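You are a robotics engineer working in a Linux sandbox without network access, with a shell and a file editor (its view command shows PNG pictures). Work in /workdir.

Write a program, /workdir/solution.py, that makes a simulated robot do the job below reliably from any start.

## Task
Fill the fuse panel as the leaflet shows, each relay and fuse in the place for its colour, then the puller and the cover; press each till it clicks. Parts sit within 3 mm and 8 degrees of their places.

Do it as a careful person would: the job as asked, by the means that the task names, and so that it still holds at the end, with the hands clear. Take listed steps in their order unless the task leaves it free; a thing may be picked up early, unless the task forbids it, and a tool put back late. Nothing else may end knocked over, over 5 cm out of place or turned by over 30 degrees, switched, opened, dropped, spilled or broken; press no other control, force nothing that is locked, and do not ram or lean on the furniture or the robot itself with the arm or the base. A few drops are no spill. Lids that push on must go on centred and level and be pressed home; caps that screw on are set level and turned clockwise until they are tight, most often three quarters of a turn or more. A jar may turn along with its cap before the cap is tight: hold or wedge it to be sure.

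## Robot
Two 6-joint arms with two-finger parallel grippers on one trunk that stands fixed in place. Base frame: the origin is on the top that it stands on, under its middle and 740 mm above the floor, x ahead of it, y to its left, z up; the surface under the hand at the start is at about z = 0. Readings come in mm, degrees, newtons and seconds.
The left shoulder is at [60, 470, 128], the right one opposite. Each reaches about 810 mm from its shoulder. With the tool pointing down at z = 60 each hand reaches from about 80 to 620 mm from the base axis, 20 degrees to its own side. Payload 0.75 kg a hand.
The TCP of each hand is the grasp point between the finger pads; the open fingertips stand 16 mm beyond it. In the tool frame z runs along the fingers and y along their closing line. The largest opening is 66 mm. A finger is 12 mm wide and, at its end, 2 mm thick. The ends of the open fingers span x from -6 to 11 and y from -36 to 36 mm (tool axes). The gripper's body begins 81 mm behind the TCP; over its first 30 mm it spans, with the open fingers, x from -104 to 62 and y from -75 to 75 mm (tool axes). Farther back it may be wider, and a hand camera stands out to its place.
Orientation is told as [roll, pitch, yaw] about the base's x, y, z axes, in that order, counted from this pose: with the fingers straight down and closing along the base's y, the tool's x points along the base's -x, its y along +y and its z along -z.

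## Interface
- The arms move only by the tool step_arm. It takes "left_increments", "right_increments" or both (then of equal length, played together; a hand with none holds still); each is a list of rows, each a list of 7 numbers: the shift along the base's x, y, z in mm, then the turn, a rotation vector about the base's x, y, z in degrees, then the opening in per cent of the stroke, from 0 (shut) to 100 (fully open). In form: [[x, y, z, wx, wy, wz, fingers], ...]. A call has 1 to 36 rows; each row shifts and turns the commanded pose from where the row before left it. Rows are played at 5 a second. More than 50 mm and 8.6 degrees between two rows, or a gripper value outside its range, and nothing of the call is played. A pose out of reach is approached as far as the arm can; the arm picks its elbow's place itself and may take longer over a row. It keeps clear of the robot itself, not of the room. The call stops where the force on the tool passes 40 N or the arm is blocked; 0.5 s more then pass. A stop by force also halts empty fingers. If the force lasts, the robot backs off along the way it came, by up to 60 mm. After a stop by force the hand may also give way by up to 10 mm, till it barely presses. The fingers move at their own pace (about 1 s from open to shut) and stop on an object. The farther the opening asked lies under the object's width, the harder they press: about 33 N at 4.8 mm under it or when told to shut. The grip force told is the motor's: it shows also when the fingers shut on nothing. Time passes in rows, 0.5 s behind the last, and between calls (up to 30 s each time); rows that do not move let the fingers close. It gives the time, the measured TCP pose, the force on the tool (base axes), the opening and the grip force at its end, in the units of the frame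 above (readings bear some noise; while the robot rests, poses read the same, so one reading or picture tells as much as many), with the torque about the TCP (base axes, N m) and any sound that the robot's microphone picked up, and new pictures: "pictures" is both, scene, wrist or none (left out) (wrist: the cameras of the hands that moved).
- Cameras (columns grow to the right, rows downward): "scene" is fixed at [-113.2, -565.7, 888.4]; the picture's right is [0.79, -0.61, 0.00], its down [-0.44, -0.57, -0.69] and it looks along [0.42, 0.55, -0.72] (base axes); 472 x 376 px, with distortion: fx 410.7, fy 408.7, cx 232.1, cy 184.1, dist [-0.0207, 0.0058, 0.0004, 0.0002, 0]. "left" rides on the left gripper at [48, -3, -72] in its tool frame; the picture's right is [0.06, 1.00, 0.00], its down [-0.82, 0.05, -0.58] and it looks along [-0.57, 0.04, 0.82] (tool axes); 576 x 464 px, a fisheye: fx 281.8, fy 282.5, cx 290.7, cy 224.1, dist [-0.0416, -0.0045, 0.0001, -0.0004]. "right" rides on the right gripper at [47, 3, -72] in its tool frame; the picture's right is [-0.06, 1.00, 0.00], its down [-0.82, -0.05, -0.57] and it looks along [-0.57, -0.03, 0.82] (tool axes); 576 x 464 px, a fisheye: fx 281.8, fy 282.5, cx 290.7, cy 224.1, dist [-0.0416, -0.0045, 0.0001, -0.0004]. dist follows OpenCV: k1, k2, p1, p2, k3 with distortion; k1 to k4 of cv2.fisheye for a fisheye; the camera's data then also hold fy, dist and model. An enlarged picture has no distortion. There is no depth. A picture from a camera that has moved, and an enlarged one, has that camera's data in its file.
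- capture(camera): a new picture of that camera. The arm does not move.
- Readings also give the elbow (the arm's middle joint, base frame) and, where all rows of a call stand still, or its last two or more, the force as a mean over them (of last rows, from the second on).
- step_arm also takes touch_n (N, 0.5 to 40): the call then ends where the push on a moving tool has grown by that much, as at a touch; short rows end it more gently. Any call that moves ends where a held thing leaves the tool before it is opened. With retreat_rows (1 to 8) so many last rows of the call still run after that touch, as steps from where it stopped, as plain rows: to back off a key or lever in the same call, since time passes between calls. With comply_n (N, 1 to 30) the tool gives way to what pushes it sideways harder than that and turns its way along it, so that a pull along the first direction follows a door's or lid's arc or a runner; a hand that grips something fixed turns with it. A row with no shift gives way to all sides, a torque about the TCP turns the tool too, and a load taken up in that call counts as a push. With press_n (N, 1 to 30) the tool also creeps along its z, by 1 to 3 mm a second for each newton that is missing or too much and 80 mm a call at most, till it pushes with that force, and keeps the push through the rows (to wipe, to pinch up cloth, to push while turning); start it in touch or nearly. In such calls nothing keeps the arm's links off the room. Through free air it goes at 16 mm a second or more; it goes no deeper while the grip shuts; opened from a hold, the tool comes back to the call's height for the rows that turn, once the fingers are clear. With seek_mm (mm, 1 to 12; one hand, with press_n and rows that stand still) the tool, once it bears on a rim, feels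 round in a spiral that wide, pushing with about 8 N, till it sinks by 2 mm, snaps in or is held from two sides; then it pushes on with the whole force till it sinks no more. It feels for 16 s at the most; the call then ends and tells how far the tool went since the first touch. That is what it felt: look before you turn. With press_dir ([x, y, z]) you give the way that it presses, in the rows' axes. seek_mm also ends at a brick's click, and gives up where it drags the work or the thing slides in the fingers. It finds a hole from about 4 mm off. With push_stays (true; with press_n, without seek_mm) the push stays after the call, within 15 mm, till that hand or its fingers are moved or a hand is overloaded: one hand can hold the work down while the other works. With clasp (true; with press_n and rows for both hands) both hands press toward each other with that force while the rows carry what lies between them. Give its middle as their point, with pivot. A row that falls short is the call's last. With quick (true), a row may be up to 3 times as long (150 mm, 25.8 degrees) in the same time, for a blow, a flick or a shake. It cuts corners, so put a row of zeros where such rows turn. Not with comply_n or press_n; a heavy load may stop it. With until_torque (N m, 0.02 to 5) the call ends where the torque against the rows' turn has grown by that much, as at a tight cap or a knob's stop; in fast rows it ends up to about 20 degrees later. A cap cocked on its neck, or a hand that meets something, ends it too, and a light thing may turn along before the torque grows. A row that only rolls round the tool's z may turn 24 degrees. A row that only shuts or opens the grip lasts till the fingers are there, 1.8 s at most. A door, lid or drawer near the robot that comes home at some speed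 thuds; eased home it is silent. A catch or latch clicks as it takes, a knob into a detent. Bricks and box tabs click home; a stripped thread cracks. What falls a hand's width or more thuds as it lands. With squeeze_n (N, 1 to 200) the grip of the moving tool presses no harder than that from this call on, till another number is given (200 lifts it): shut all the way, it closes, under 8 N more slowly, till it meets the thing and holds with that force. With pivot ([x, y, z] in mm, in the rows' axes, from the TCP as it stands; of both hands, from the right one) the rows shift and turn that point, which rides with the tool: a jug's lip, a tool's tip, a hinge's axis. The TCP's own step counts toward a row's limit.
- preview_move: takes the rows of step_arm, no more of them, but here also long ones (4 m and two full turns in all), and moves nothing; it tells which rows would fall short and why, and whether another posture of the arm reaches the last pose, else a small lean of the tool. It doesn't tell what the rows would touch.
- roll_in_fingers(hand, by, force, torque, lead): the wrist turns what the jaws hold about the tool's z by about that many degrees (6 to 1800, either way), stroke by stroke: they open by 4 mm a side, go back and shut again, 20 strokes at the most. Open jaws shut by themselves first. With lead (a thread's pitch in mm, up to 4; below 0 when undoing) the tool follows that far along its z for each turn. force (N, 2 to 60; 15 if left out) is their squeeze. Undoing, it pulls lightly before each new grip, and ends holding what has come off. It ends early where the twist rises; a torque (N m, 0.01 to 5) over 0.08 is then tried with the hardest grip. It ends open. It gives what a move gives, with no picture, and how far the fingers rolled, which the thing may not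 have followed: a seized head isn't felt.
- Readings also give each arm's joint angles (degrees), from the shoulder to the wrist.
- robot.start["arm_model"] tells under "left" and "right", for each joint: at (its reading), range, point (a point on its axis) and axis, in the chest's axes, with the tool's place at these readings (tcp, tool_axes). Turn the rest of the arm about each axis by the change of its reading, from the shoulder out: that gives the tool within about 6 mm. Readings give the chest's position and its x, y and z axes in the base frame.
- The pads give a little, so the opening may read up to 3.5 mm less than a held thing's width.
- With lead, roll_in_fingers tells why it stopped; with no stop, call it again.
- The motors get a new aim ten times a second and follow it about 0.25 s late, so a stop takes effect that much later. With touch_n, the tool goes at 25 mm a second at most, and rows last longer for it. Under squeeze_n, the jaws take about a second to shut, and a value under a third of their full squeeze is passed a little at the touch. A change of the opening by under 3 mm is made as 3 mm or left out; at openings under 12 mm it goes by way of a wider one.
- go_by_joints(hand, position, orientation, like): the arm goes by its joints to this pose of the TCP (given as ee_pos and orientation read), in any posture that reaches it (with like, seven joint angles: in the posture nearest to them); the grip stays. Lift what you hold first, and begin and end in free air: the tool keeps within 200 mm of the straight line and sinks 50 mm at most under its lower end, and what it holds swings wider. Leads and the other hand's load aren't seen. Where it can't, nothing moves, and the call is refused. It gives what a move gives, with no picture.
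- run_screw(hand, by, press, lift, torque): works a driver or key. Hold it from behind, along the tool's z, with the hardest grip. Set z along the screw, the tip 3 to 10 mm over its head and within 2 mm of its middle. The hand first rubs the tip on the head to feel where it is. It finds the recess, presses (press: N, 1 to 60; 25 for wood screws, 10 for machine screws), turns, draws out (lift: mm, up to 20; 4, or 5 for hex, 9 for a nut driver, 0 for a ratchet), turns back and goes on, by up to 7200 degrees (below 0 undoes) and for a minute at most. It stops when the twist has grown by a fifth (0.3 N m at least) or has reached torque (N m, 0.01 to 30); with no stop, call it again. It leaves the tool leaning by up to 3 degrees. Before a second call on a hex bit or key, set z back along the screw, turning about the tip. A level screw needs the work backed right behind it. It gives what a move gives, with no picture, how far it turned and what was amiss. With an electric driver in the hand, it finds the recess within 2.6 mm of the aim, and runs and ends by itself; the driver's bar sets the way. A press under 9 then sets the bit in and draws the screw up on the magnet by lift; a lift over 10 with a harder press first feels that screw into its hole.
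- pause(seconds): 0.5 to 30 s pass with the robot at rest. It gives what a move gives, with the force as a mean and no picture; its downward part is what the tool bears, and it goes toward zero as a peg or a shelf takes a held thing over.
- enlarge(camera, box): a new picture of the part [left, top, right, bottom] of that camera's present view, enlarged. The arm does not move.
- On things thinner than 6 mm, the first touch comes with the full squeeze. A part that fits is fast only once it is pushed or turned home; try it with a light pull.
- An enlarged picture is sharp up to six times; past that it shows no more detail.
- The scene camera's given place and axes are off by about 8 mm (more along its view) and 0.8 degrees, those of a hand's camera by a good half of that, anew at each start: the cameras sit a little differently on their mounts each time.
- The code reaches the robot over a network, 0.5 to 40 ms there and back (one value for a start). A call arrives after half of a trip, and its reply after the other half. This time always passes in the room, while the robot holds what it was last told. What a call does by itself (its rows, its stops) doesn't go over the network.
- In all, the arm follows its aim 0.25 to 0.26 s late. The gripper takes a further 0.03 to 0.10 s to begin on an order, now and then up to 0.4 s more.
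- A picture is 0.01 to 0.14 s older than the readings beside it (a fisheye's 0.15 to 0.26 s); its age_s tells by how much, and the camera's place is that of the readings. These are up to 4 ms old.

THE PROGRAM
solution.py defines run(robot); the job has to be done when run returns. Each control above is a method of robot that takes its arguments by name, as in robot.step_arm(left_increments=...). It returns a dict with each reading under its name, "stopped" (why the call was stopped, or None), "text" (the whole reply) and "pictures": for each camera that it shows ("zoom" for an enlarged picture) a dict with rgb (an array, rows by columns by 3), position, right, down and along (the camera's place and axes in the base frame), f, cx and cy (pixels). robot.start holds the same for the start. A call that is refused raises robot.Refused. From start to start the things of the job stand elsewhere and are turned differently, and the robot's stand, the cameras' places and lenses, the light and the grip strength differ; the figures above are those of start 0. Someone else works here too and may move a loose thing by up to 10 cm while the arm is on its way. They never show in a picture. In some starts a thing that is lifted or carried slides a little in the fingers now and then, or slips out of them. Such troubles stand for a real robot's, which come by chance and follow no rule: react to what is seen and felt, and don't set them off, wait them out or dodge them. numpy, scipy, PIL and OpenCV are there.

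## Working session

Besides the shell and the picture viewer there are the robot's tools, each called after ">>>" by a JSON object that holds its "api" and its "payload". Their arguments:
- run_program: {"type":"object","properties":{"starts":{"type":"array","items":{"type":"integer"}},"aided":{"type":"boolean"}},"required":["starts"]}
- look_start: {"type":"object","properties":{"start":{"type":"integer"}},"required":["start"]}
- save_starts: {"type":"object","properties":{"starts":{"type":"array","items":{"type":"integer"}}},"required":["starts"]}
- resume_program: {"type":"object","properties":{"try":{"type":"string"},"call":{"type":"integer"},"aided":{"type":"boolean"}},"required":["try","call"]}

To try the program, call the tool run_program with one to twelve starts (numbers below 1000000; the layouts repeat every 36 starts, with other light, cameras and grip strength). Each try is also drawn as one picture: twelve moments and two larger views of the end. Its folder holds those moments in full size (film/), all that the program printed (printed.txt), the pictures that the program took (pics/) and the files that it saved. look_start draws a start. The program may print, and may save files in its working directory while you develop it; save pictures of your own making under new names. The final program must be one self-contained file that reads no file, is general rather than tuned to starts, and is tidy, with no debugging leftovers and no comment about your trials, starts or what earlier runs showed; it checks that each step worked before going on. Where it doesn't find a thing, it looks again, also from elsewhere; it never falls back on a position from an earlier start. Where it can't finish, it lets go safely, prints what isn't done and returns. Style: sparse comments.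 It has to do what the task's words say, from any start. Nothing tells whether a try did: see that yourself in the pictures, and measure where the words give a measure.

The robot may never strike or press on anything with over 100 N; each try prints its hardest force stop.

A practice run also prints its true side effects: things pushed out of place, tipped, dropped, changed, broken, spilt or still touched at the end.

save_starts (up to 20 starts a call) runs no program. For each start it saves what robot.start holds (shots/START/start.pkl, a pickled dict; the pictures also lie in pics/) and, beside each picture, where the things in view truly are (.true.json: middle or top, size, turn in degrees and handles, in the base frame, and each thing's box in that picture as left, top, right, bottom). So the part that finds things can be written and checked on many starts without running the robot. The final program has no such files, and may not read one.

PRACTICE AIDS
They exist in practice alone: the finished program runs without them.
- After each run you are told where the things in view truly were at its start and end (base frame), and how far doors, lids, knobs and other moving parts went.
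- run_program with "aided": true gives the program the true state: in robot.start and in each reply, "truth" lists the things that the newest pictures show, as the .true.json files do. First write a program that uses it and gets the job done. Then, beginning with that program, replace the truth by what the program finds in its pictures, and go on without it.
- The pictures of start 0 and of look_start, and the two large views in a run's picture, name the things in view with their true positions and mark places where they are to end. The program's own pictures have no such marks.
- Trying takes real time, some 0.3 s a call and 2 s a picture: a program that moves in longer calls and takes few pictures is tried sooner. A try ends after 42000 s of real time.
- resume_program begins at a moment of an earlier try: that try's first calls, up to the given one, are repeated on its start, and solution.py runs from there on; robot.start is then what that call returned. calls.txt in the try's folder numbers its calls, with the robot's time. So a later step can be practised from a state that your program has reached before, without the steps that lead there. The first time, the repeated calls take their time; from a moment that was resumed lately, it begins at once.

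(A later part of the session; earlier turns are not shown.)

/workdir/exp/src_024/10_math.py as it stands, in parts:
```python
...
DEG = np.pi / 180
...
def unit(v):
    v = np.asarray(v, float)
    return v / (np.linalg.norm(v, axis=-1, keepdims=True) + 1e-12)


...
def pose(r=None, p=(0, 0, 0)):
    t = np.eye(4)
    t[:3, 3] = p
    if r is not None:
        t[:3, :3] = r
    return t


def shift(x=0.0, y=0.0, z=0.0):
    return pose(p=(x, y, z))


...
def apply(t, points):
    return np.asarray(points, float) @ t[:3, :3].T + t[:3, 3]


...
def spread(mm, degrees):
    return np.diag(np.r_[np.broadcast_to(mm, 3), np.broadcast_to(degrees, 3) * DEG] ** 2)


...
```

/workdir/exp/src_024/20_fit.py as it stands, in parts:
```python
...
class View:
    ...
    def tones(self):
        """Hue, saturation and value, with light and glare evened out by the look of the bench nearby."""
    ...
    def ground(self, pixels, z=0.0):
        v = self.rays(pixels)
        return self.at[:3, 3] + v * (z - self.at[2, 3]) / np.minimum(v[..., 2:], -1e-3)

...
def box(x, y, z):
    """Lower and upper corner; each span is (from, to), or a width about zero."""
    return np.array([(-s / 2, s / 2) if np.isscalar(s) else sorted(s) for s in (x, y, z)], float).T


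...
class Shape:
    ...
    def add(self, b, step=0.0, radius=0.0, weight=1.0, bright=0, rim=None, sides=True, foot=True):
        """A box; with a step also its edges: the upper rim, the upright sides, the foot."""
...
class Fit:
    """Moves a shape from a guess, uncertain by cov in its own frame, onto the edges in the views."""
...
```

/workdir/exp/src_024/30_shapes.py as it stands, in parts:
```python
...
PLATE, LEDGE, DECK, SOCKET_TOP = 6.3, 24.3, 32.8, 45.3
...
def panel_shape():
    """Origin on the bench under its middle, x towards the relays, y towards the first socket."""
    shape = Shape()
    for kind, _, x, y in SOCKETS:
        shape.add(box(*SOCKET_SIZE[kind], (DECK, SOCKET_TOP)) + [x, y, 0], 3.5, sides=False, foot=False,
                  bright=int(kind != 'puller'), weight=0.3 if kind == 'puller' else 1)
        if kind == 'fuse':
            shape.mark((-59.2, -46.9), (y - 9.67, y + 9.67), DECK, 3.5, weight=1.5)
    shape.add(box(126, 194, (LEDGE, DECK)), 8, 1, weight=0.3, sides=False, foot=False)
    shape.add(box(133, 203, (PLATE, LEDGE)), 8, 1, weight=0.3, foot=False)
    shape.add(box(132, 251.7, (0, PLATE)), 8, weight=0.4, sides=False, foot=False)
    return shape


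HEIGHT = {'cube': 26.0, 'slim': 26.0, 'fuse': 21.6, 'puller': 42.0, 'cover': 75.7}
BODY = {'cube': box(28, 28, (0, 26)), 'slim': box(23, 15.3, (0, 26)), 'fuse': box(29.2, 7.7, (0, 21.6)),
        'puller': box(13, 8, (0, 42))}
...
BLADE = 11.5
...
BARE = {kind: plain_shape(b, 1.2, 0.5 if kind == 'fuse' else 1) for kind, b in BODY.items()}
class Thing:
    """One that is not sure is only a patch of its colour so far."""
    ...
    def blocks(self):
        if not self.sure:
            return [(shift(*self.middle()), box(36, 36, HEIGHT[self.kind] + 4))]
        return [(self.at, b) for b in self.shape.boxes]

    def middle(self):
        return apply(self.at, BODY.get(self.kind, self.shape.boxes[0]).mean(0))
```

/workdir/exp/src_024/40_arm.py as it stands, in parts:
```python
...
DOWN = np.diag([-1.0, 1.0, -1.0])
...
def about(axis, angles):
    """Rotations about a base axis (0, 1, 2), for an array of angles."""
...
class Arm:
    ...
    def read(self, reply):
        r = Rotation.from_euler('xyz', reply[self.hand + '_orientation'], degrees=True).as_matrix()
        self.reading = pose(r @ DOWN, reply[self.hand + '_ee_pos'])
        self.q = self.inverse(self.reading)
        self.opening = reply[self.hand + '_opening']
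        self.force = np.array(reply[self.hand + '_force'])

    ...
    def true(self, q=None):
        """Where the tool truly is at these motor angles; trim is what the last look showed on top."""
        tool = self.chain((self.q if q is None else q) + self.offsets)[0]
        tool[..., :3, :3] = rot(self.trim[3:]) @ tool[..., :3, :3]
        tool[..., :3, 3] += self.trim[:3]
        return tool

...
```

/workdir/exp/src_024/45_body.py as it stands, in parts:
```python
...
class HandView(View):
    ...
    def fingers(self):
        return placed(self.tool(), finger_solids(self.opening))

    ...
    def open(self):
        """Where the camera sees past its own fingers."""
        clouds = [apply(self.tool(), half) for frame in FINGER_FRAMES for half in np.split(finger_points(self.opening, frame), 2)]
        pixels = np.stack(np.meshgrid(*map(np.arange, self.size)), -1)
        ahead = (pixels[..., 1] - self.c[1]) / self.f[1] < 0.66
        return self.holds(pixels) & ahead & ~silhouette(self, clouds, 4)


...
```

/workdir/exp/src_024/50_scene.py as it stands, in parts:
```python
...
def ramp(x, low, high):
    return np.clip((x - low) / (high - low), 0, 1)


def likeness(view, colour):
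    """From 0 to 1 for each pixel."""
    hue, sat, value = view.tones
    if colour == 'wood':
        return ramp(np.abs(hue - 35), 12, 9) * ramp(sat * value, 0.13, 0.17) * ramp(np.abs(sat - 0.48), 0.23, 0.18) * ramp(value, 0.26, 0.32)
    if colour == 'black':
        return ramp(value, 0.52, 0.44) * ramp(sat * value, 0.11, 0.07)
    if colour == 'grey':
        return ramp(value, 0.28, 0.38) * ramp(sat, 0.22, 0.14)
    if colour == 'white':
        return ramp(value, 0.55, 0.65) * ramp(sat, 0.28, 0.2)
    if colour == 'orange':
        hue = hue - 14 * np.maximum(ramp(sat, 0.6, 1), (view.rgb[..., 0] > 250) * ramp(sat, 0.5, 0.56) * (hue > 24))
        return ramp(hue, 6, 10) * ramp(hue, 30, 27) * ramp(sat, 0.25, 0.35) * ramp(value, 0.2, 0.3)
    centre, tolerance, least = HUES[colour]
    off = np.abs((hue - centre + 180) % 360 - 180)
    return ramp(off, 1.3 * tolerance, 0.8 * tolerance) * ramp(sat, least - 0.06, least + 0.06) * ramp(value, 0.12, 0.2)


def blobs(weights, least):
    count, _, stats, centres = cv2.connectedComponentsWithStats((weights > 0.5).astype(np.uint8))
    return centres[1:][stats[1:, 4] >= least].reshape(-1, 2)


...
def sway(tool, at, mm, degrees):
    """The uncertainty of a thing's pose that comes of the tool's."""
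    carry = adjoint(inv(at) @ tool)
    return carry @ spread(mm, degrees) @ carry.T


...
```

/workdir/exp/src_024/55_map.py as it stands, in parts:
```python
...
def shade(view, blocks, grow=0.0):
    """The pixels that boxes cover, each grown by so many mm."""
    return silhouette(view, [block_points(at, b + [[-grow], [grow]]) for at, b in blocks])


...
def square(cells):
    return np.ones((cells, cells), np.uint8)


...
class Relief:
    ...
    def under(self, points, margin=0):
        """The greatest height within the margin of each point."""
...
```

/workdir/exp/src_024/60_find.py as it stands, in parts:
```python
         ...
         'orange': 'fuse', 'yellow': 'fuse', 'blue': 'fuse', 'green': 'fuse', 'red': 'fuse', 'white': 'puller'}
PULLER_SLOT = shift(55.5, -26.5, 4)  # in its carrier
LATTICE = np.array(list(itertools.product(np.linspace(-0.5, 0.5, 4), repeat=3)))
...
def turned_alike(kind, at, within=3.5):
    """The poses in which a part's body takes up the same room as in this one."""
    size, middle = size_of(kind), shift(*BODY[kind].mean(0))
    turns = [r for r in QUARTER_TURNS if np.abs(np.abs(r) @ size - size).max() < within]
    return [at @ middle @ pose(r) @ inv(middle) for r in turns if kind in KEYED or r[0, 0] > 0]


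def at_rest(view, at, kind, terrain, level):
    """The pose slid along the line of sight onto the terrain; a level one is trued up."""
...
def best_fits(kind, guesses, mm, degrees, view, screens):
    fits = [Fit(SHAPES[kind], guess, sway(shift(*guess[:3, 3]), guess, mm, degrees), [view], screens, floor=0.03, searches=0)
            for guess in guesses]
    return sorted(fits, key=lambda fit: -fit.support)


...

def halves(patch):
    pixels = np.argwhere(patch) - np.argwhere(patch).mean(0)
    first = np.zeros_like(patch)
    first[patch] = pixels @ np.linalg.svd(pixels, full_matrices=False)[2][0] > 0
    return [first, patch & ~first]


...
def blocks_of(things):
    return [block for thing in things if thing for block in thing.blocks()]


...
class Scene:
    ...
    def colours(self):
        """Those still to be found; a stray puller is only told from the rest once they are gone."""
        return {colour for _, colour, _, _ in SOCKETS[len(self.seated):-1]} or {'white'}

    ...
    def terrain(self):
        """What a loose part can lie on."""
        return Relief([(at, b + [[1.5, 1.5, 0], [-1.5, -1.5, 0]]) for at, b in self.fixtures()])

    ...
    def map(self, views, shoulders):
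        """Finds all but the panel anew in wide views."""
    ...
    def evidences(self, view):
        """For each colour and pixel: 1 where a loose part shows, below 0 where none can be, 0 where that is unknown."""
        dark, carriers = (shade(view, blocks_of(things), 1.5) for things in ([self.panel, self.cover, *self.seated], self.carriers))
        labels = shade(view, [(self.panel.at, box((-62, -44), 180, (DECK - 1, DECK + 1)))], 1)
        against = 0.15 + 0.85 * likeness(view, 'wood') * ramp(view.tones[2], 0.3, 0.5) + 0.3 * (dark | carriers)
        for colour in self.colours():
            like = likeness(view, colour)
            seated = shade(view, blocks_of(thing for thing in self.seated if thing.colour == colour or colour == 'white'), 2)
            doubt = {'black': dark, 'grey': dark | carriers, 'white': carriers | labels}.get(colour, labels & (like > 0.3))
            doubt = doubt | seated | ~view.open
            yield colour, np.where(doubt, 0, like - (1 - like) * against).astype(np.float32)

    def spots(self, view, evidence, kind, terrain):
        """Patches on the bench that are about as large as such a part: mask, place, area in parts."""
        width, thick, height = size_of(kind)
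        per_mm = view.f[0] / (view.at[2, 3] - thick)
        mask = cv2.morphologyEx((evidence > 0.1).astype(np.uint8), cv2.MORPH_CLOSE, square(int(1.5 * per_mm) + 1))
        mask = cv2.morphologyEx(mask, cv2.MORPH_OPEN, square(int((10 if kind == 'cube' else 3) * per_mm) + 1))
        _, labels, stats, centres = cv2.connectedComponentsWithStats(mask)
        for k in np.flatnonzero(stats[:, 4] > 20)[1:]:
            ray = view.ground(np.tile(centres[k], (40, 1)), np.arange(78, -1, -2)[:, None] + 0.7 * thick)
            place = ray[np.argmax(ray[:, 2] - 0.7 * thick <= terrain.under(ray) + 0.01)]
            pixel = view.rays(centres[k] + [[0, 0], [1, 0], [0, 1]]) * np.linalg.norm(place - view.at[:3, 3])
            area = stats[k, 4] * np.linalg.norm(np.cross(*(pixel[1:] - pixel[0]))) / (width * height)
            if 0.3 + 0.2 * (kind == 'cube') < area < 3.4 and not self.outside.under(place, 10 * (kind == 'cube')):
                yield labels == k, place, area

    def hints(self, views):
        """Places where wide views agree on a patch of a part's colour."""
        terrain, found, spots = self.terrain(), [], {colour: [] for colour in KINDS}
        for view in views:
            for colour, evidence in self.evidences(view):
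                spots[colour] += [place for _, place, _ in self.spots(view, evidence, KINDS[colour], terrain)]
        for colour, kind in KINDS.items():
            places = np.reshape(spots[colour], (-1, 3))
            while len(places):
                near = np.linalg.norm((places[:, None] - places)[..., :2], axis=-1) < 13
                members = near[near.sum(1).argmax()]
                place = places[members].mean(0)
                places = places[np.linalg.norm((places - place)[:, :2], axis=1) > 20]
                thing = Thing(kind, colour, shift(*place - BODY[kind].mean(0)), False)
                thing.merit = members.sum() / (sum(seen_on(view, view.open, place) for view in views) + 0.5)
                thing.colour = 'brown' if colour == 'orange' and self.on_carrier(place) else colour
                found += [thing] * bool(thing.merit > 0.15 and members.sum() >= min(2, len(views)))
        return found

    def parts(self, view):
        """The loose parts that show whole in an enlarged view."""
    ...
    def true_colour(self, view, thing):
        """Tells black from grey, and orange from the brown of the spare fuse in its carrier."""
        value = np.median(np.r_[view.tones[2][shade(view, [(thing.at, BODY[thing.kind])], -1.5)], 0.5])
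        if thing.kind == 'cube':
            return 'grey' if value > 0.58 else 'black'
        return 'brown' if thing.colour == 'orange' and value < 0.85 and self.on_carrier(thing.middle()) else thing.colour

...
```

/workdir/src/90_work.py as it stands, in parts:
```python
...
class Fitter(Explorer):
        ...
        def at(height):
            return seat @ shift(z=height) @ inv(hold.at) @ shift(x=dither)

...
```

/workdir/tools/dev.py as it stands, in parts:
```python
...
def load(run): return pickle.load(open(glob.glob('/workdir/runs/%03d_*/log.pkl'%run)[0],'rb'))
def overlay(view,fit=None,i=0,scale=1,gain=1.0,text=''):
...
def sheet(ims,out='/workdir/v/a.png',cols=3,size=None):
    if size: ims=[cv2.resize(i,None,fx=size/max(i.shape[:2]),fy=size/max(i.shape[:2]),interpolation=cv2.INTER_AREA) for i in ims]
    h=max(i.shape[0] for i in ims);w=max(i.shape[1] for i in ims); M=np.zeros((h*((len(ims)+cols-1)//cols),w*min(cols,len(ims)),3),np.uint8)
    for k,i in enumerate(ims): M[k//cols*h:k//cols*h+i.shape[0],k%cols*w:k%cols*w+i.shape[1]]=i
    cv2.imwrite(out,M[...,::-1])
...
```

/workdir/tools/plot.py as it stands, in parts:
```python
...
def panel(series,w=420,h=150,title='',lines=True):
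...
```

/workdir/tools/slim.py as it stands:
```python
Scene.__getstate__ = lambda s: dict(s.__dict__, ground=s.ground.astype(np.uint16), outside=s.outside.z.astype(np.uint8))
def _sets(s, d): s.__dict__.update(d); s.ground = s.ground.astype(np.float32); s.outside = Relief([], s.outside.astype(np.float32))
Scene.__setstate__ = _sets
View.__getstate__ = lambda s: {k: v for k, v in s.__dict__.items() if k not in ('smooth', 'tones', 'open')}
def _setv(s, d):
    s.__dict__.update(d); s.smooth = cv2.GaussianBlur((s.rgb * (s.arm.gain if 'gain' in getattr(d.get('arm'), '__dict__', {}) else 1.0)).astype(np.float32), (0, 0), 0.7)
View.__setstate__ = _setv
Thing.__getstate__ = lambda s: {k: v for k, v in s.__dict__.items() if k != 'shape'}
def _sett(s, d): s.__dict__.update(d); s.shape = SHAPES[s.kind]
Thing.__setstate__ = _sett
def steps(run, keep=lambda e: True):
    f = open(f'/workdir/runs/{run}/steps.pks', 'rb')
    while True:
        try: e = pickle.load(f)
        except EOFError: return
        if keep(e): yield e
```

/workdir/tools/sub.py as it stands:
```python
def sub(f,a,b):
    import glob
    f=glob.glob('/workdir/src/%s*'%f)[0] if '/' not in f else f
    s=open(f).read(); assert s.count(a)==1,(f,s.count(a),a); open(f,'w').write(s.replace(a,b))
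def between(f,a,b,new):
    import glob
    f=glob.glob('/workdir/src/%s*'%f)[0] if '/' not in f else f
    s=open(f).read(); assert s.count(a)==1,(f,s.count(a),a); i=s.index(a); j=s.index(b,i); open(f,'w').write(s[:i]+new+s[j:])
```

```bash
cd /workdir && cat > exp/c1.py <<'EOF'
import json,glob,numpy as np
for s in range(20):
    T={}
    for f in glob.glob(f'shots/{s}/pics/*.true.json'):
        j=json.load(open(f))
        L=j if isinstance(j,list) else j.get('things',j)
        for t in L: T[json.dumps({k:v for k,v in t.items() if k!='box'},sort_keys=True)]=t
    T=list(T.values())
    if s==0: print({t['name'] for t in T})
    pn=[t for t in T if 'panel' in t['name'] or 'box' in t['name']]
    py=[t for t in T if t['name'].startswith('fuse') and t['size'][1]>100 or t['size'][0]>200]
    out=[]
    for t in T:
        if 'centre' not in t: continue
        c=t['centre']
        if max(t['size'])<45 and 'puller' not in t['name']:
            std={'cube':14,'slim':7.7,'fuse':4.2}
            k='cube' if 'cube' in t['name'] else 'slim' if 'relay' in t['name'] else 'fuse'
            if abs(c[2]-std[k])>1.2 and 'spare' not in t['name'] or c[0]>480 or c[0]<130 or abs(c[1])>420: out.append((k,[int(v) for v in c],t.get('tilt')))
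    print(s,[ [int(v) for v in t['centre']] for t in T if 'centre' in t and t['size'][0]>240][:1],out)
EOF
python3 exp/c1.py | cut -c1-260
```

```text
{'maxi fuse', 'fuse puller', 'cube relay', 'slim relay', 'spare fuse', 'panel cover'}
0 [] [('fuse', [220, 449, 4], 88), ('fuse', [489, 226, 4], 88)]
1 [] [('fuse', [121, 115, 4], 88), ('fuse', [77, 74, 4], 88)]
2 [] [('cube', [117, -114, 14], 90), ('fuse', [485, 289, 4], 88)]
3 [] [('fuse', [56, 118, 4], 88)]
4 [] [('fuse', [369, 177, 7], 88)]
5 [] [('cube', [323, -98, 19], 101), ('fuse', [329, 158, 12], 112), ('fuse', [482, 93, 4], 88), ('fuse', [512, 250, 4], 88)]
6 [] [('cube', [94, 3, 14], 90), ('fuse', [326, 214, 9], 105)]
7 [] [('cube', [107, -33, 14], 90), ('slim', [348, -45, 13], 101), ('fuse', [484, 0, 4], 88)]
8 [] [('fuse', [112, 249, 4], 88)]
9 [] [('cube', [307, -83, 20], 90), ('fuse', [584, 263, 4], 88), ('fuse', [339, 170, 6], 95), ('fuse', [119, 42, 4], 88), ('fuse', [89, 150, 4], 88)]
10 [] [('fuse', [121, 62, 4], 88), ('fuse', [270, 103, 12], 87)]
11 [] [('fuse', [101, 270, 4], 88), ('fuse', [343, 183, 10], 69), ('fuse', [340, 161, 10], 82)]
12 [] [('slim', [125, -95, 8], 90), ('fuse', [260, 128, 7], 86), ('fuse', [498, 326, 4], 88), ('fuse', [66, 102, 4], 88)]
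13 [] [('slim', [113, -203, 8], 90), ('fuse', [390, 119, 6], 70)]
14 [] [('cube', [395, -82, 17], 90)]
15 [] [('slim', [89, -191, 8], 90)]
16 [] [('fuse', [107, 254, 4], 88), ('fuse', [270, 272, 8], 88)]
17 [] [('cube', [342, 2, 19], 107), ('cube', [265, 270, 18], 97), ('fuse', [368, 275, 6], 97)]
18 [] [('cube', [101, 12, 14], 90), ('cube', [114, -143, 14], 90), ('fuse', [107, 85, 4], 88), ('fuse', [44, 89, 4], 88), ('fuse', [284, 442, 4], 88), ('fuse', [287, 114, 9], 87), ('fuse', [209, 122, 6], 94)]
19 [] [('cube', [111, -58, 14], 90), ('slim', [117, 138, 8], 90), ('fuse', [65, 210, 4], 88), ('fuse', [119, 319, 4], 88)]
```

```bash
cd /workdir && cat > exp/p1.py <<'EOF'
exec(open('/workdir/tools/sub.py').read())
sub('50',"""    if colour == 'white':
""","""    if colour == 'brass':
        return ramp(np.abs(hue - 41), 9, 6) * ramp(sat, 0.57, 0.62) * ramp(value, 0.3, 0.4)
    if colour == 'white':
""")
sub('30',"""    shape.add(box(132, 251.7, (0, PLATE)), 8, weight=0.4, sides=False, foot=False)
""","""    shape.add(box(132, 251.7, (0, PLATE)), 8, weight=0.4, sides=False, foot=False)
    for x, y in itertools.product((-55.5, 55.5), (-115, 115)):
        shape.add(box(8.5, 8.5, (PLATE, 11)) + [x, y, 0])
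""")
sub('60',"""def halves(patch):""",'''def fit_by_blades(view, place, terrain):
    """A cube relay that only shows by its edges, with its blades at this place: its pose, and how well that fits."""
    screens, fits = view.fingers(), []
    for r in [*about(2, np.arange(0, 360, 20) * DEG) @ about(1, np.pi / 2), *about(2, np.arange(0, 90, 22) * DEG) @ DOWN]:
        guess = pose(r, place) @ shift(z=BLADE / 2 + 20 * (r[2, 2] < -0.5) * 0)
        cov = sway(shift(*apply(guess, BODY['cube'].mean(0))), guess, [4, 4, 3], 8)
        fits.append(Fit(BARE['cube'], guess, cov, [view], screens, floor=0.03))
    fits.sort(key=lambda fit: -fit.support)
    guesses = [at for fit in fits[:2] for at in turned_alike('cube', fit.at)]
    sight = unit(place - view.at[:3, 3])
    guesses = [at for at in guesses if np.linalg.norm(np.cross(apply(at, [0, 0, -BLADE / 2]) - place, sight)) < 13]
    if not guesses:
        return fits[0].at, 0
    fit = best_fits('cube', guesses, 1, 3, view, screens)[0]
    return at_rest(view, fit.at, 'cube', terrain, False), fit.share


def landing(view, pixel, terrain, height):
    """Where a pixel's line of sight comes down to this height over the terrain."""
    ray = view.ground(np.tile(pixel, (40, 1)), np.arange(78, -1, -2)[:, None] + height)
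    return ray[np.argmax(ray[:, 2] - height <= terrain.under(ray) + 0.01)]


def halves(patch):''')
sub('60',"""            ray = view.ground(np.tile(centres[k], (40, 1)), np.arange(78, -1, -2)[:, None] + 0.7 * thick)
            place = ray[np.argmax(ray[:, 2] - 0.7 * thick <= terrain.under(ray) + 0.01)]
""","""            place = landing(view, centres[k], terrain, 0.7 * thick)
""")
sub('60',"""    def hints(self, views):""",'''    def blades(self, view, terrain):
        """Places where a relay's brass blades show against the panel or a carrier."""
        per_mm = view.f[0] / view.at[2, 3]
        behind = shade(view, blocks_of([self.panel, *self.carriers]), -2)
        gaudy = shade(view, [(self.panel.at, LABELS), *blocks_of(thing for thing in self.seated if thing.kind == 'fuse')], 3)
        brass = (likeness(view, 'brass') > 0.5) & view.open & behind & ~gaudy
        brass = cv2.morphologyEx(brass.astype(np.uint8), cv2.MORPH_CLOSE, square(int(8 * per_mm) + 1))
        return [landing(view, pixel, terrain, 14) for pixel in blobs(brass, 12 * per_mm ** 2)]

    def hints(self, views):''')
sub('60',"labels = shade(view, [(self.panel.at, box((-62, -44), 180, (DECK - 1, DECK + 1)))], 1)","labels = shade(view, [(self.panel.at, LABELS)], 1)")
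sub('60',"PULLER_SLOT =","LABELS = box((-62, -44), 180, (DECK - 1, DECK + 1))\nPULLER_SLOT =")
EOF
python3 exp/p1.py && cat > exp/c2.py <<'EOF'
exec(open('/workdir/tools/replay.py').read())
ims=[]
for e in steps('024_start9',lambda e:e['name']=='update' and e['n'] in (44,50,53) or e['name']=='map'):
    s=e['scene']; T=s.terrain()
    if e['name']=='map':
        print('map',e['n'],[[p.round() for p in s.blades(v,T)] for v in e['args'][0]]); continue
    v=e['args'][0]
    for p in s.blades(v,T):
        t=time.time(); at,m=fit_by_blades(v,p,T); th=Thing('cube','black',at)
        print(e['n'],p,m,th.middle(),at[:3,2],at[2,:3],s.true_colour(v,th),'%.1fs'%(time.time()-t))
        ims.append(overlay(v,Fit(th.shape,at,spread(.01,.01),[v],searches=0),gain=1.3,text=str(e['n'])))
sheet(ims,'/workdir/v/a.jpg',3,480)
EOF
python3 exp/c2.py 2>&1 | cut -c1-600
```

```text
map 32 [[], [array([317., -78.,  20.])], [], [array([320., -81.,  20.])], [], [], [], [], [], [array([317., -77.,  20.])], [], [array([313., -65.,  38.])], [], [array([322., -81.,  20.])], [array([318., -80.,  20.])], [array([317., -77.,  20.])]]
44 [317.47 -79.52  20.  ] 0.8123076923076923 [296.12 -83.53  20.7 ] [-0.97 -0.2   0.11] [-0.99 -0.04  0.11] black 0.8s
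50 [325.57 -79.12  20.  ] 0.7945544554455446 [301.31 -83.23  22.12] [-0.97 -0.19  0.15] [0.99 0.01 0.15] black 1.0s
53 [317.09 -77.97  20.  ] 0.8693181818181818 [297.44 -83.71  20.62] [-0.98 -0.2  -0.02] [-0.01 -1.   -0.02] black 0.9s
map 158 [[], [array([318., -78.,  20.])], [], [], [], [array([321., -75.,  20.])], [], [], [], [array([317., -78.,  20.])]]
map 176 [[], [array([317., -80.,  20.])], [], [array([338., 187.,  14.])], [], [array([321., -72.,  20.])], [], [], [], []]
```

View /workdir/v/a.jpg

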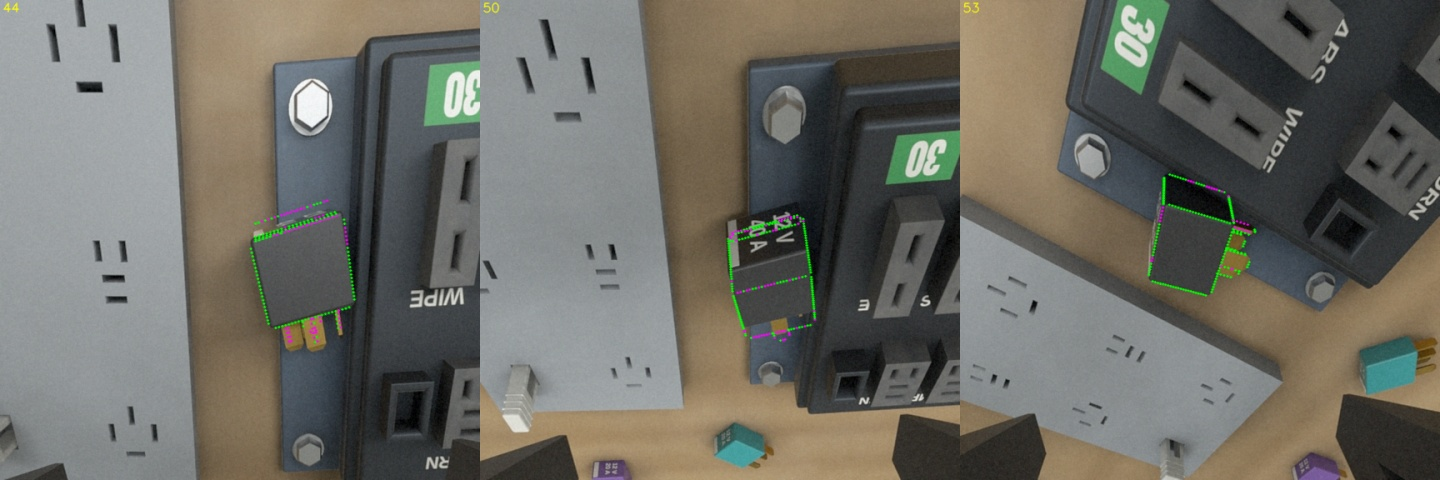

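```bash
cd /workdir && ls runs | tr '\n' ' '; ls runs/*/steps.pks; cat tools/data.py; cat exp/t3.py
```

```text
002_start1 003_start0 004_start0 005_start0 006_start0 007_start10 007_start13 007_start2 007_start4 008_start11 008_start12 009_start12 010_start12 011_start12 012_start12 013_start12 013_start5 014_start11 015_start11 016_start11 017_start11 018_start4 019_start0 019_start10 019_start11 019_start12 019_start13 019_start5 020_start0 020_start11 021_start0 021_start11 021_start13 022_start1 022_start11 022_start13 022_start2 022_start3 022_start4 023_start2 023_start3 024_start10 024_start5 024_start6 024_start7 024_start8 024_start9 runs/024_start10/steps.pks
runs/024_start9/steps.pks
exec(open('/workdir/tools/dev.py').read())
import types
def unpack(d,arms):
    a=arms[d['hand']]; v=HandView.__new__(HandView); View.__init__(v,d['picture'],d['at'],a.gain); v.arm,v.q,v.opening=a,d['q'],d['opening']; return v
def dataset(run):
    D=pickle.load(open(glob.glob(f'/workdir/runs/{run}/data.pkl')[0],'rb')); st=pickle.load(open(f'/workdir/runs/{run}/log.pks','rb'))['reply']
    arms={h:Arm(st,h) for h in HANDS}
    for h,a in arms.items(): a.__dict__.update(D['arms'][h])
    J=Scene(); J.arms=list(arms.values()); J.panel=Thing('panel','black',D['panel']); J.carriers=[Thing('carrier','grey',c) for c in D['carriers']]; J.cover=Thing('cover','clear',D['cover'])
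    J.views=[unpack(v,arms) for v in D['survey']]; J.clutter=Clutter()
    for v in J.views: J.clutter.carve(v,J.fixtures())
    J.ground,t=J.clutter.heights([a.shoulder for a in J.arms]); J.outside=Relief([],t)
    T=[t for t in st['truth'] if t['name'] in('cube relay','slim relay','maxi fuse')]; col={tuple(t['centre']):s[:2] for t,s in zip(T,SOCKETS)}
    for e in D['data']:
        t=e['truth']; e['kind'],e['colour']=col.get(tuple(t['centre']),('puller','cream') if 'puller' in t['name'] else ('cover','clear')); e['wide']=unpack(e['wide'],arms); e['zoom']=unpack(e['zoom'],arms)
    J.truth=[(s[:2],t) for t,s in zip(T,SOCKETS)]; J.alltruth=D['truth']
    return J,D['data']
RUNS=['018_start4','019_start0','019_start10','019_start11','019_start13']
exec(open('/workdir/tools/data.py').read())
ims=[]; rows=[]; br=[]
for run in (sys.argv[1:] or RUNS[1:]):
    J,data=dataset(run); off=np.r_[J.panel.at[0,3]-315,0,0]; t0=time.time()
    H=J.hints(J.views); TT=[(k,np.array(t['centre'])) for k,t in J.truth]
    near=lambda th:min(TT,key=lambda t:np.linalg.norm(t[1]+off-th.middle()))
    print(run,'%.1fs'%(time.time()-t0),'false hints',[(h.colour,h.middle().round().tolist(),float(round(h.merit,2))) for h in H if near(h)[0][1]!=h.colour or np.linalg.norm(near(h)[1]-h.middle())>20],
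      'missed',[(k,c) for k,c in TT if not any(h.colour==k[1] and np.linalg.norm(c-h.middle())<20 for h in H)],'weakest true',sorted(float(round(h.merit,2)) for h in H if near(h)[0][1]==h.colour and np.linalg.norm(near(h)[1]-h.middle())<20)[:3])
    for e in data:
        if e['kind'] in('cover',): continue
        z=e['zoom']; t=e['truth']; c=np.array(t['centre']); t0=time.time(); F=J.parts(z); dt=time.time()-t0
        if e['kind']!='puller' and not any(f.colour==e['colour'] and np.linalg.norm(f.middle()-c)<15 for f in F): print('  MISSED',e['colour'],c); ims.append(overlay(z,text='NO '+e['colour']))
        for f in F:
            k,c=near(f); mid=apply(f.at,[0,0,(HEIGHT[f.kind]-BLADE)/2]); d=mid-c-off; tilt=np.arccos(np.abs(f.at[2,:3]).max().clip(0,1))/DEG
            _, sat, value = (tone[shade(z, [(f.at, BODY[f.kind])], -1.5) & z.open] for tone in z.tones)
            if f.kind=='cube' or f.colour in('orange','brown'): br.append((k[1] if np.linalg.norm(d)<12 else 'other-'+f.colour,np.median(value),np.percentile(value,80)))
            if k[1]==f.colour: rows.append((f.merit,tilt,*d,dt))
            if k[1]!=f.colour or np.abs(d).max()>5 or not f.sure or (tilt>4 and c[2] in(4,8,14)):
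                if len(ims)<24: print('  ',f.colour,f.sure,'true',k[1],c,'merit %.2f tilt %.0f'%(f.merit,tilt),d,e['reg'])
                im=overlay(z,Fit(f.shape,f.at,spread(.01,.01),[z],searches=0)); u=z.project(mid).astype(int).clip(110,z.size-110); im=im[u[1]-110:u[1]+110,u[0]-110:u[0]+110].copy(); cv2.putText(im,'%s %s'%(run[9:],f.colour),(3,14),0,.5,(255,255,0)); ims.append(im)
rows=np.array(rows); print(len(rows)); print(np.percentile(rows,[0,5,50,95,100],axis=0))
for c in sorted({b[0] for b in br}): print(c,np.percentile([b[1:] for b in br if b[0]==c],[0,50,100],axis=0).T.ravel())
if ims: sheet(ims[:24],cols=6,size=230)

print(len(ims))
```

```bash
cd /workdir && (for s in 5 7 6; do python3 tools/rerun.py 024_start$s src_024 330 >/dev/null 2>&1; done; ls -la runs/024*/steps.pks) && cat > exp/c3.py <<'EOF'
exec(open('/workdir/tools/replay.py').read())
ims=[]
for run in ('024_start9','024_start5','024_start7','024_start6','024_start10'):
  k=0
  for e in steps(run,lambda e:e['name']=='update'):
    s=e['scene']; v=e['args'][0]; P=s.panel.at
    body=shade(v,[(P,b) for b in s.panel.shape.boxes if b[1,2]>12],1.5)
    plate=shade(v,[(P,box(128,248,(PLATE-.1,PLATE)))])&~body&v.open&~shade(v,[(P,box(14,14,12)+[x,y,6]) for x in(-55.5,55.5) for y in (-115,115)])
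    if plate.sum()<6000: continue
    h,sa,va=(t[plate] for t in v.tones)
    print(run,e['n'],plate.sum(),'sat',np.percentile(sa,[5,25,50,75]),'val',np.percentile(va,[5,50,95]),'hue',np.median(h).round())
    k+=1
    if k<=2: ims+= [overlay(v,gain=1.3,text=run[4:]+' %d'%e['n']), np.repeat(np.clip(v.tones[1]*500,0,255).astype(np.uint8)[...,None],3,-1)]
    if k>=4: break
sheet(ims[:16],'/workdir/v/a.jpg',4,330)
EOF
python3 exp/c3.py 2>&1 | cut -c1-200
```

```text
-rw-r--r-- 1 agent agent 437289541 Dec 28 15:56 runs/024_start10/steps.pks
-rw-r--r-- 1 agent agent 102385445 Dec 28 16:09 runs/024_start5/steps.pks
-rw-r--r-- 1 agent agent 108970797 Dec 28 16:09 runs/024_start6/steps.pks
-rw-r--r-- 1 agent agent 102395966 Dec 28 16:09 runs/024_start7/steps.pks
-rw-r--r-- 1 agent agent 108031633 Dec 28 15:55 runs/024_start9/steps.pks
024_start9 44 27078 sat [0.07 0.1  0.11 0.2 ] val [0.26 0.41 0.7 ] hue 187.0
024_start9 50 17397 sat [0.03 0.08 0.18 0.23] val [0.1  0.27 0.51] hue 200.0
024_start9 53 13284 sat [0.05 0.11 0.18 0.24] val [0.05 0.32 0.53] hue 203.0
024_start5 37 30643 sat [0.07 0.1  0.12 0.18] val [0.33 0.43 0.54] hue 203.0
024_start5 288 12262 sat [0.01 0.1  0.13 0.15] val [0.24 0.45 1.06] hue 207.0
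024_start7 185 31303 sat [0.08 0.1  0.12 0.16] val [0.32 0.43 0.74] hue 201.0
024_start6 139 6414 sat [0.18 0.2  0.21 0.22] val [0.28 0.37 0.4 ] hue 208.0
024_start10 486 19549 sat [0.13 0.16 0.19 0.67] val [0.33 0.46 1.01] hue 205.0
024_start10 501 18030 sat [0.11 0.13 0.14 0.16] val [0.37 0.48 0.51] hue 202.0
024_start10 700 15998 sat [0.12 0.16 0.19 0.62] val [0.29 0.45 1.06] hue 205.0
024_start10 713 10710 sat [0.12 0.2  0.23 0.76] val [0.3  0.43 1.06] hue 208.0
```

View /workdir/v/a.jpg

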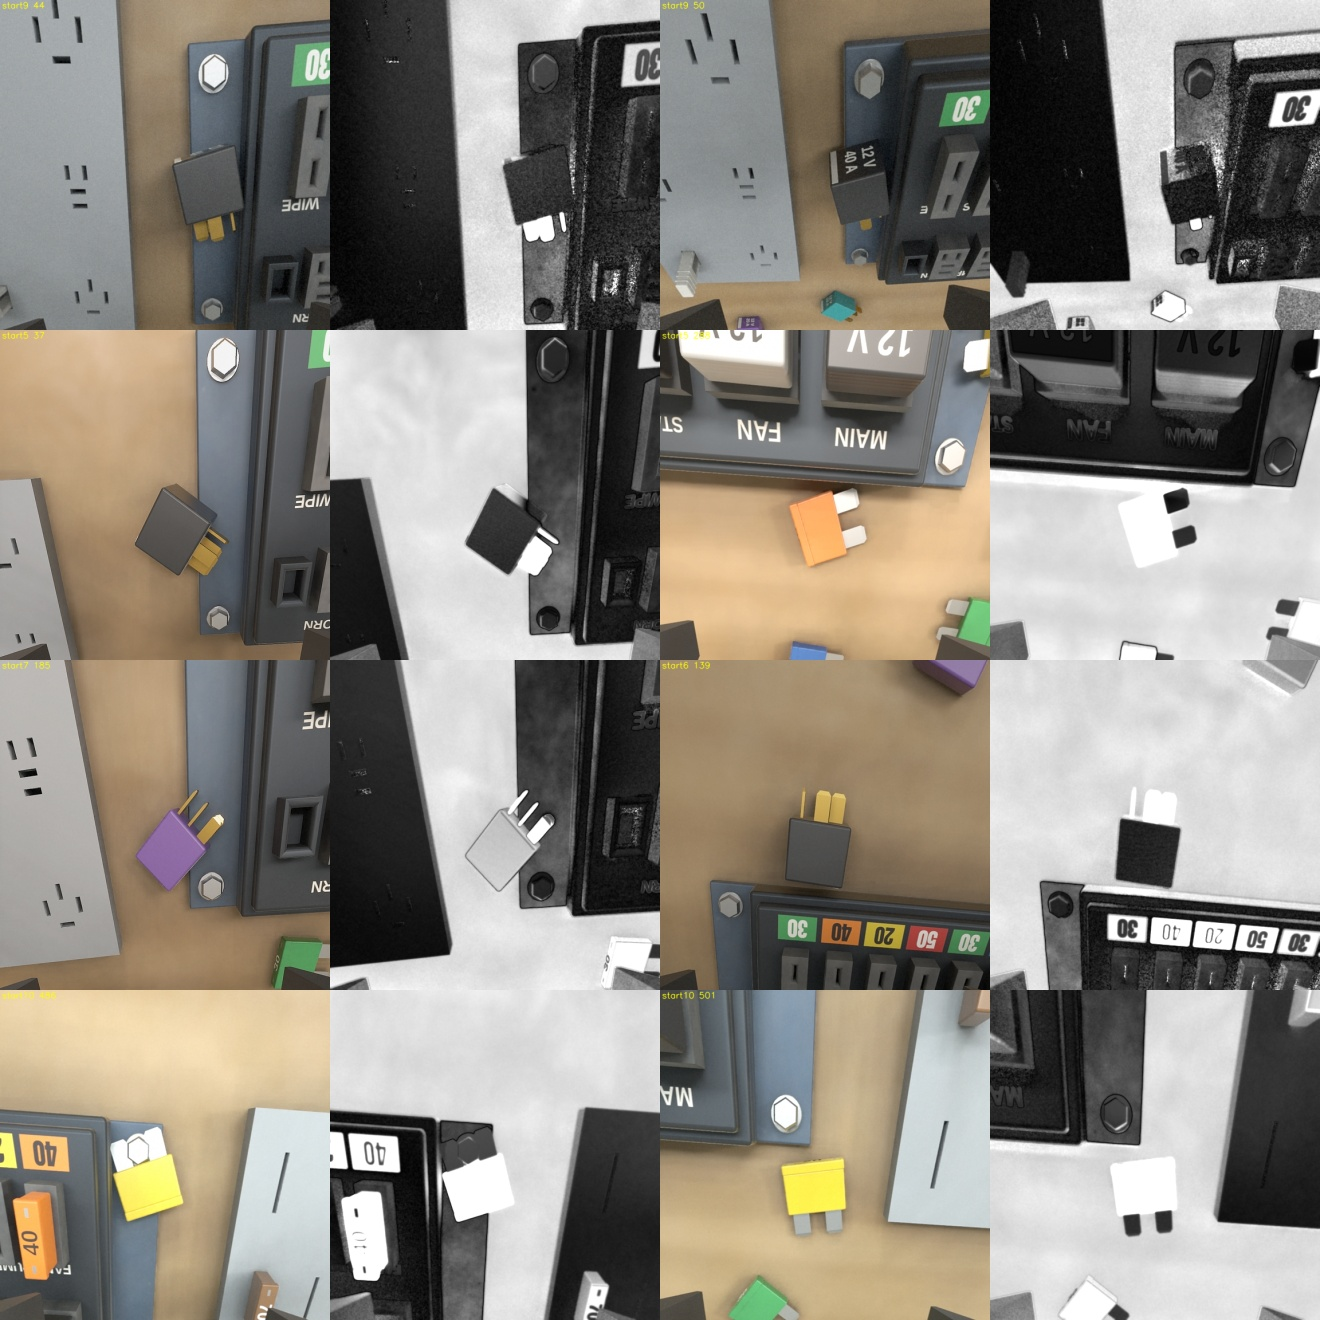

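```bash
cd /workdir && cat > exp/c3.py <<'EOF'
exec(open('/workdir/tools/replay.py').read())
ims=[]
want={'024_start9':(44,50,53),'024_start5':(37,288),'024_start6':(139,),'024_start7':(185,),'024_start10':(501,)}
for run in want:
  for e in steps(run,lambda e:e['name']=='update' and e['n'] in want[run]):
    s=e['scene']; v=e['args'][0]; P=s.panel.at
    sm=cv2.GaussianBlur(v.smooth,(0,0),1.5); cool=(sm[...,2]-sm[...,0])/(sm.max(-1)+10)
    body=shade(v,[(P,b) for b in s.panel.shape.boxes if b[1,2]>12],1.5)
    plate=shade(v,[(P,box(128,248,(PLATE-.1,PLATE)))])&~body&v.open
    print(run,e['n'],'plate',np.percentile(cool[plate],[25,50,75]),'body',np.percentile(cool[body&v.open],[10,25,50,75]))
    ims+= [np.repeat(np.clip(128+cool*600,0,255).astype(np.uint8)[...,None],3,-1)]
    if e['n']==max(want[run]): break
sheet(ims[:16],'/workdir/v/a.jpg',4,330)
EOF
python3 exp/c3.py 2>&1 | cut -c1-200
```

```text
024_start9 44 plate [-0.03  0.15  0.18] body [-0.07 -0.03  0.06  0.09]
024_start9 50 plate [-0.05  0.12  0.18] body [-0.21 -0.07 -0.    0.04]
024_start9 53 plate [-0.03  0.1   0.19] body [-0.07 -0.05  0.04  0.07]
024_start5 37 plate [0.12 0.15 0.16] body [-0.1  -0.04  0.03  0.07]
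024_start5 288 plate [0.03 0.14 0.19] body [-0.19 -0.08 -0.01  0.06]
024_start6 139 plate [0.16 0.18 0.19] body [-0.47 -0.16 -0.05  0.05]
024_start7 185 plate [0.14 0.15 0.16] body [-0.09 -0.01  0.04  0.06]
024_start10 501 plate [0.17 0.19 0.2 ] body [-0.11 -0.07  0.04  0.08]
```

View /workdir/v/a.jpg

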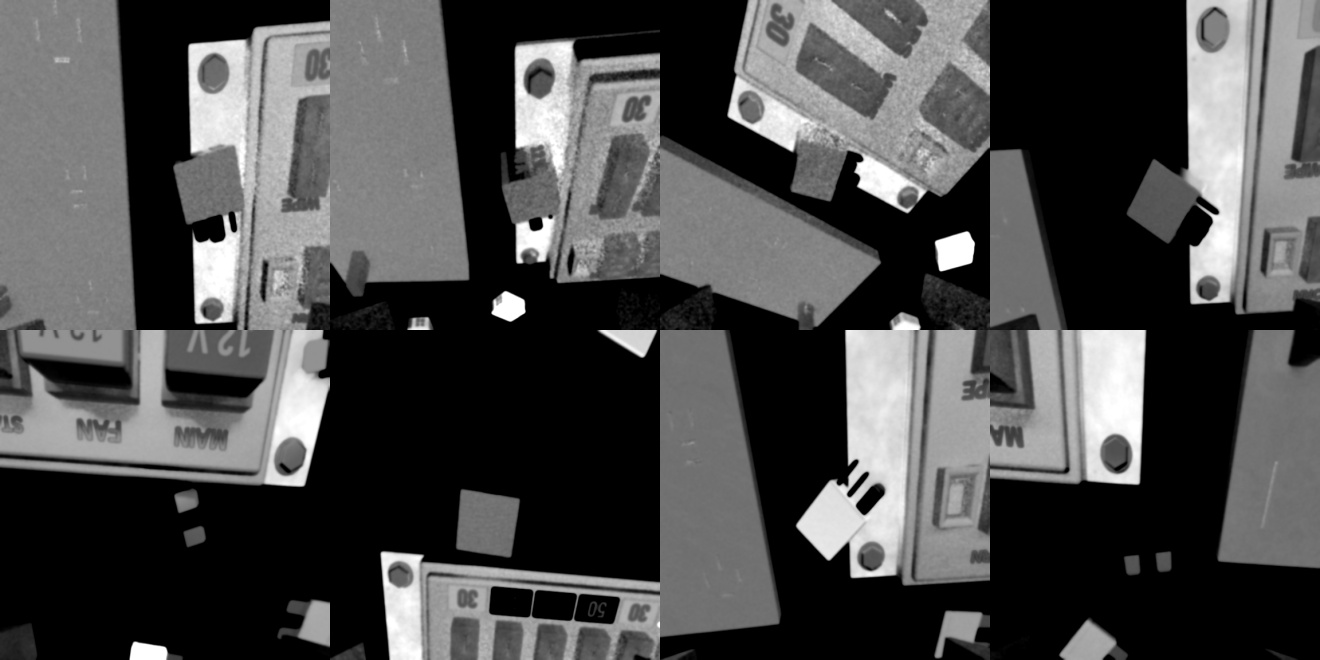

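```bash
cd /workdir && cp src/60_find.py exp/60_find_brass.py && cp exp/src_024/60_find.py src/60_find.py && cat > exp/p1.py <<'EOF'
exec(open('/workdir/tools/sub.py').read())
sub('50',"""    if colour == 'brass':
        return ramp(np.abs(hue - 41), 9, 6) * ramp(sat, 0.57, 0.62) * ramp(value, 0.3, 0.4)
""","""    if colour == 'steel':
        return ramp(cv2.GaussianBlur(sat * np.cos((hue - 210) * DEG), (0, 0), 1.5), 0.01, 0.07)
""")
between('60',"        dark, carriers = (shade(view","            seated = shade(",'''        plate = [block for block in self.panel.blocks() if block[1][1, 2] == PLATE]
        dark = [block for block in blocks_of([self.panel, self.cover, *self.seated]) if block[1] is not plate[0][1]]
        dark, plate, carriers = (shade(view, blocks, 1.5) for blocks in (dark, plate, blocks_of(self.carriers)))
        labels = shade(view, [(self.panel.at, box((-62, -44), 180, (DECK - 1, DECK + 1)))], 1)
        steel = likeness(view, 'steel') * (plate & ~dark)
        against = 0.15 + 0.85 * np.maximum(likeness(view, 'wood') * ramp(view.tones[2], 0.3, 0.5), steel) + 0.3 * (dark | carriers)
        for colour in self.colours():
            like = likeness(view, colour) * (1 - steel * (colour in ('black', 'grey', 'white')))
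''')
EOF
python3 exp/p1.py && diff src/60_find.py exp/src_024/60_find.py | head -5; cat > exp/c2.py <<'EOF'
exec(open('/workdir/tools/replay.py').read())
ims=[]
want={'024_start9':(44,50,53),'024_start5':(37,),'024_start6':(139,)}
for run in want:
  for e in steps(run,lambda e:e['name']=='update' and e['n'] in want[run] or e['name']=='map' and e['n']<40):
    s=e['scene']
    if e['name']=='map':
        s.map(*e['args']); print(run,[(str(t),t.middle().round().tolist(),round(float(t.merit),2)) for t in s.loose if t.kind=='cube']); continue
    v=e['args'][0]; F=[t for t in s.parts(v) if t.kind=='cube']
    for th in F: print(e['n'],th,th.merit,th.middle(),th.at[:3,2],th.at[2,:3])
    ims.append(overlay(v,[Fit(th.shape,th.at,spread(.01,.01),[v],searches=0) for th in F],gain=1.3,text=str(e['n'])))
    ev=dict(s.evidences(v))['black']; ims.append(np.repeat(np.clip(128+127*ev,0,255).astype(np.uint8)[...,None],3,-1))
    if e['n']==max(want[run]): break
sheet(ims,'/workdir/v/a.jpg',4,330)
EOF
python3 exp/c2.py 2>&1 | cut -c1-600
```

```text
252,254c252
<         plate = [block for block in self.panel.blocks() if block[1][1, 2] == PLATE]
<         dark = [block for block in blocks_of([self.panel, self.cover, *self.seated]) if block[1] is not plate[0][1]]
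<         dark, plate, carriers = (shade(view, blocks, 1.5) for blocks in (dark, plate, blocks_of(self.carriers)))
---
024_start9 [('black cube', [298.0, -86.0, 25.0], 0.74), ('black cube', [182.0, -266.0, 20.0], 0.89), ('grey cube', [159.0, -34.0, 20.0], 0.94), ('grey cube', [298.0, -84.0, 26.0], 0.32), ('grey cube', [181.0, -267.0, 20.0], 0.36)]
44 black cube 0.8810572687224669 [297.52 -83.45  20.3 ] [-0.98 -0.19 -0.  ] [ 0.  1. -0.]
50 black cube 0.9586374695863747 [297.16 -84.35  20.3 ] [-0.98 -0.2  -0.  ] [-0. -1. -0.]
53 black cube 0.8693181818181818 [297.5  -83.83  20.3 ] [-0.98 -0.2  -0.  ] [-0. -1. -0.]
024_start5 [('black cube', [325.0, -100.0, 20.0], 0.95), ('black cube', [465.0, -87.0, 20.0], 0.94), ('grey cube', [206.0, 152.0, 20.0], 0.47), ('grey cube', [327.0, -96.0, 20.0], 0.19)]
37 black cube 0.8529411764705882 [ 326.83 -104.25   14.  ] [-0.57 -0.82  0.  ] [0. 1. 0.]
024_start6 [('black cube', [231.0, 12.0, 20.0], 0.96), ('black cube', [97.0, 6.0, 20.0], 0.71), ('grey cube', [461.0, -25.0, 20.0], 0.74), ('grey cube', [228.0, 13.0, 20.0], 0.32), ('grey cube', [97.0, 8.0, 20.0], 0.24)]
139 black cube 0.9090909090909091 [227.09  11.86  14.  ] [ 1.   -0.08 -0.  ] [ 0. -1. -0.]
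```

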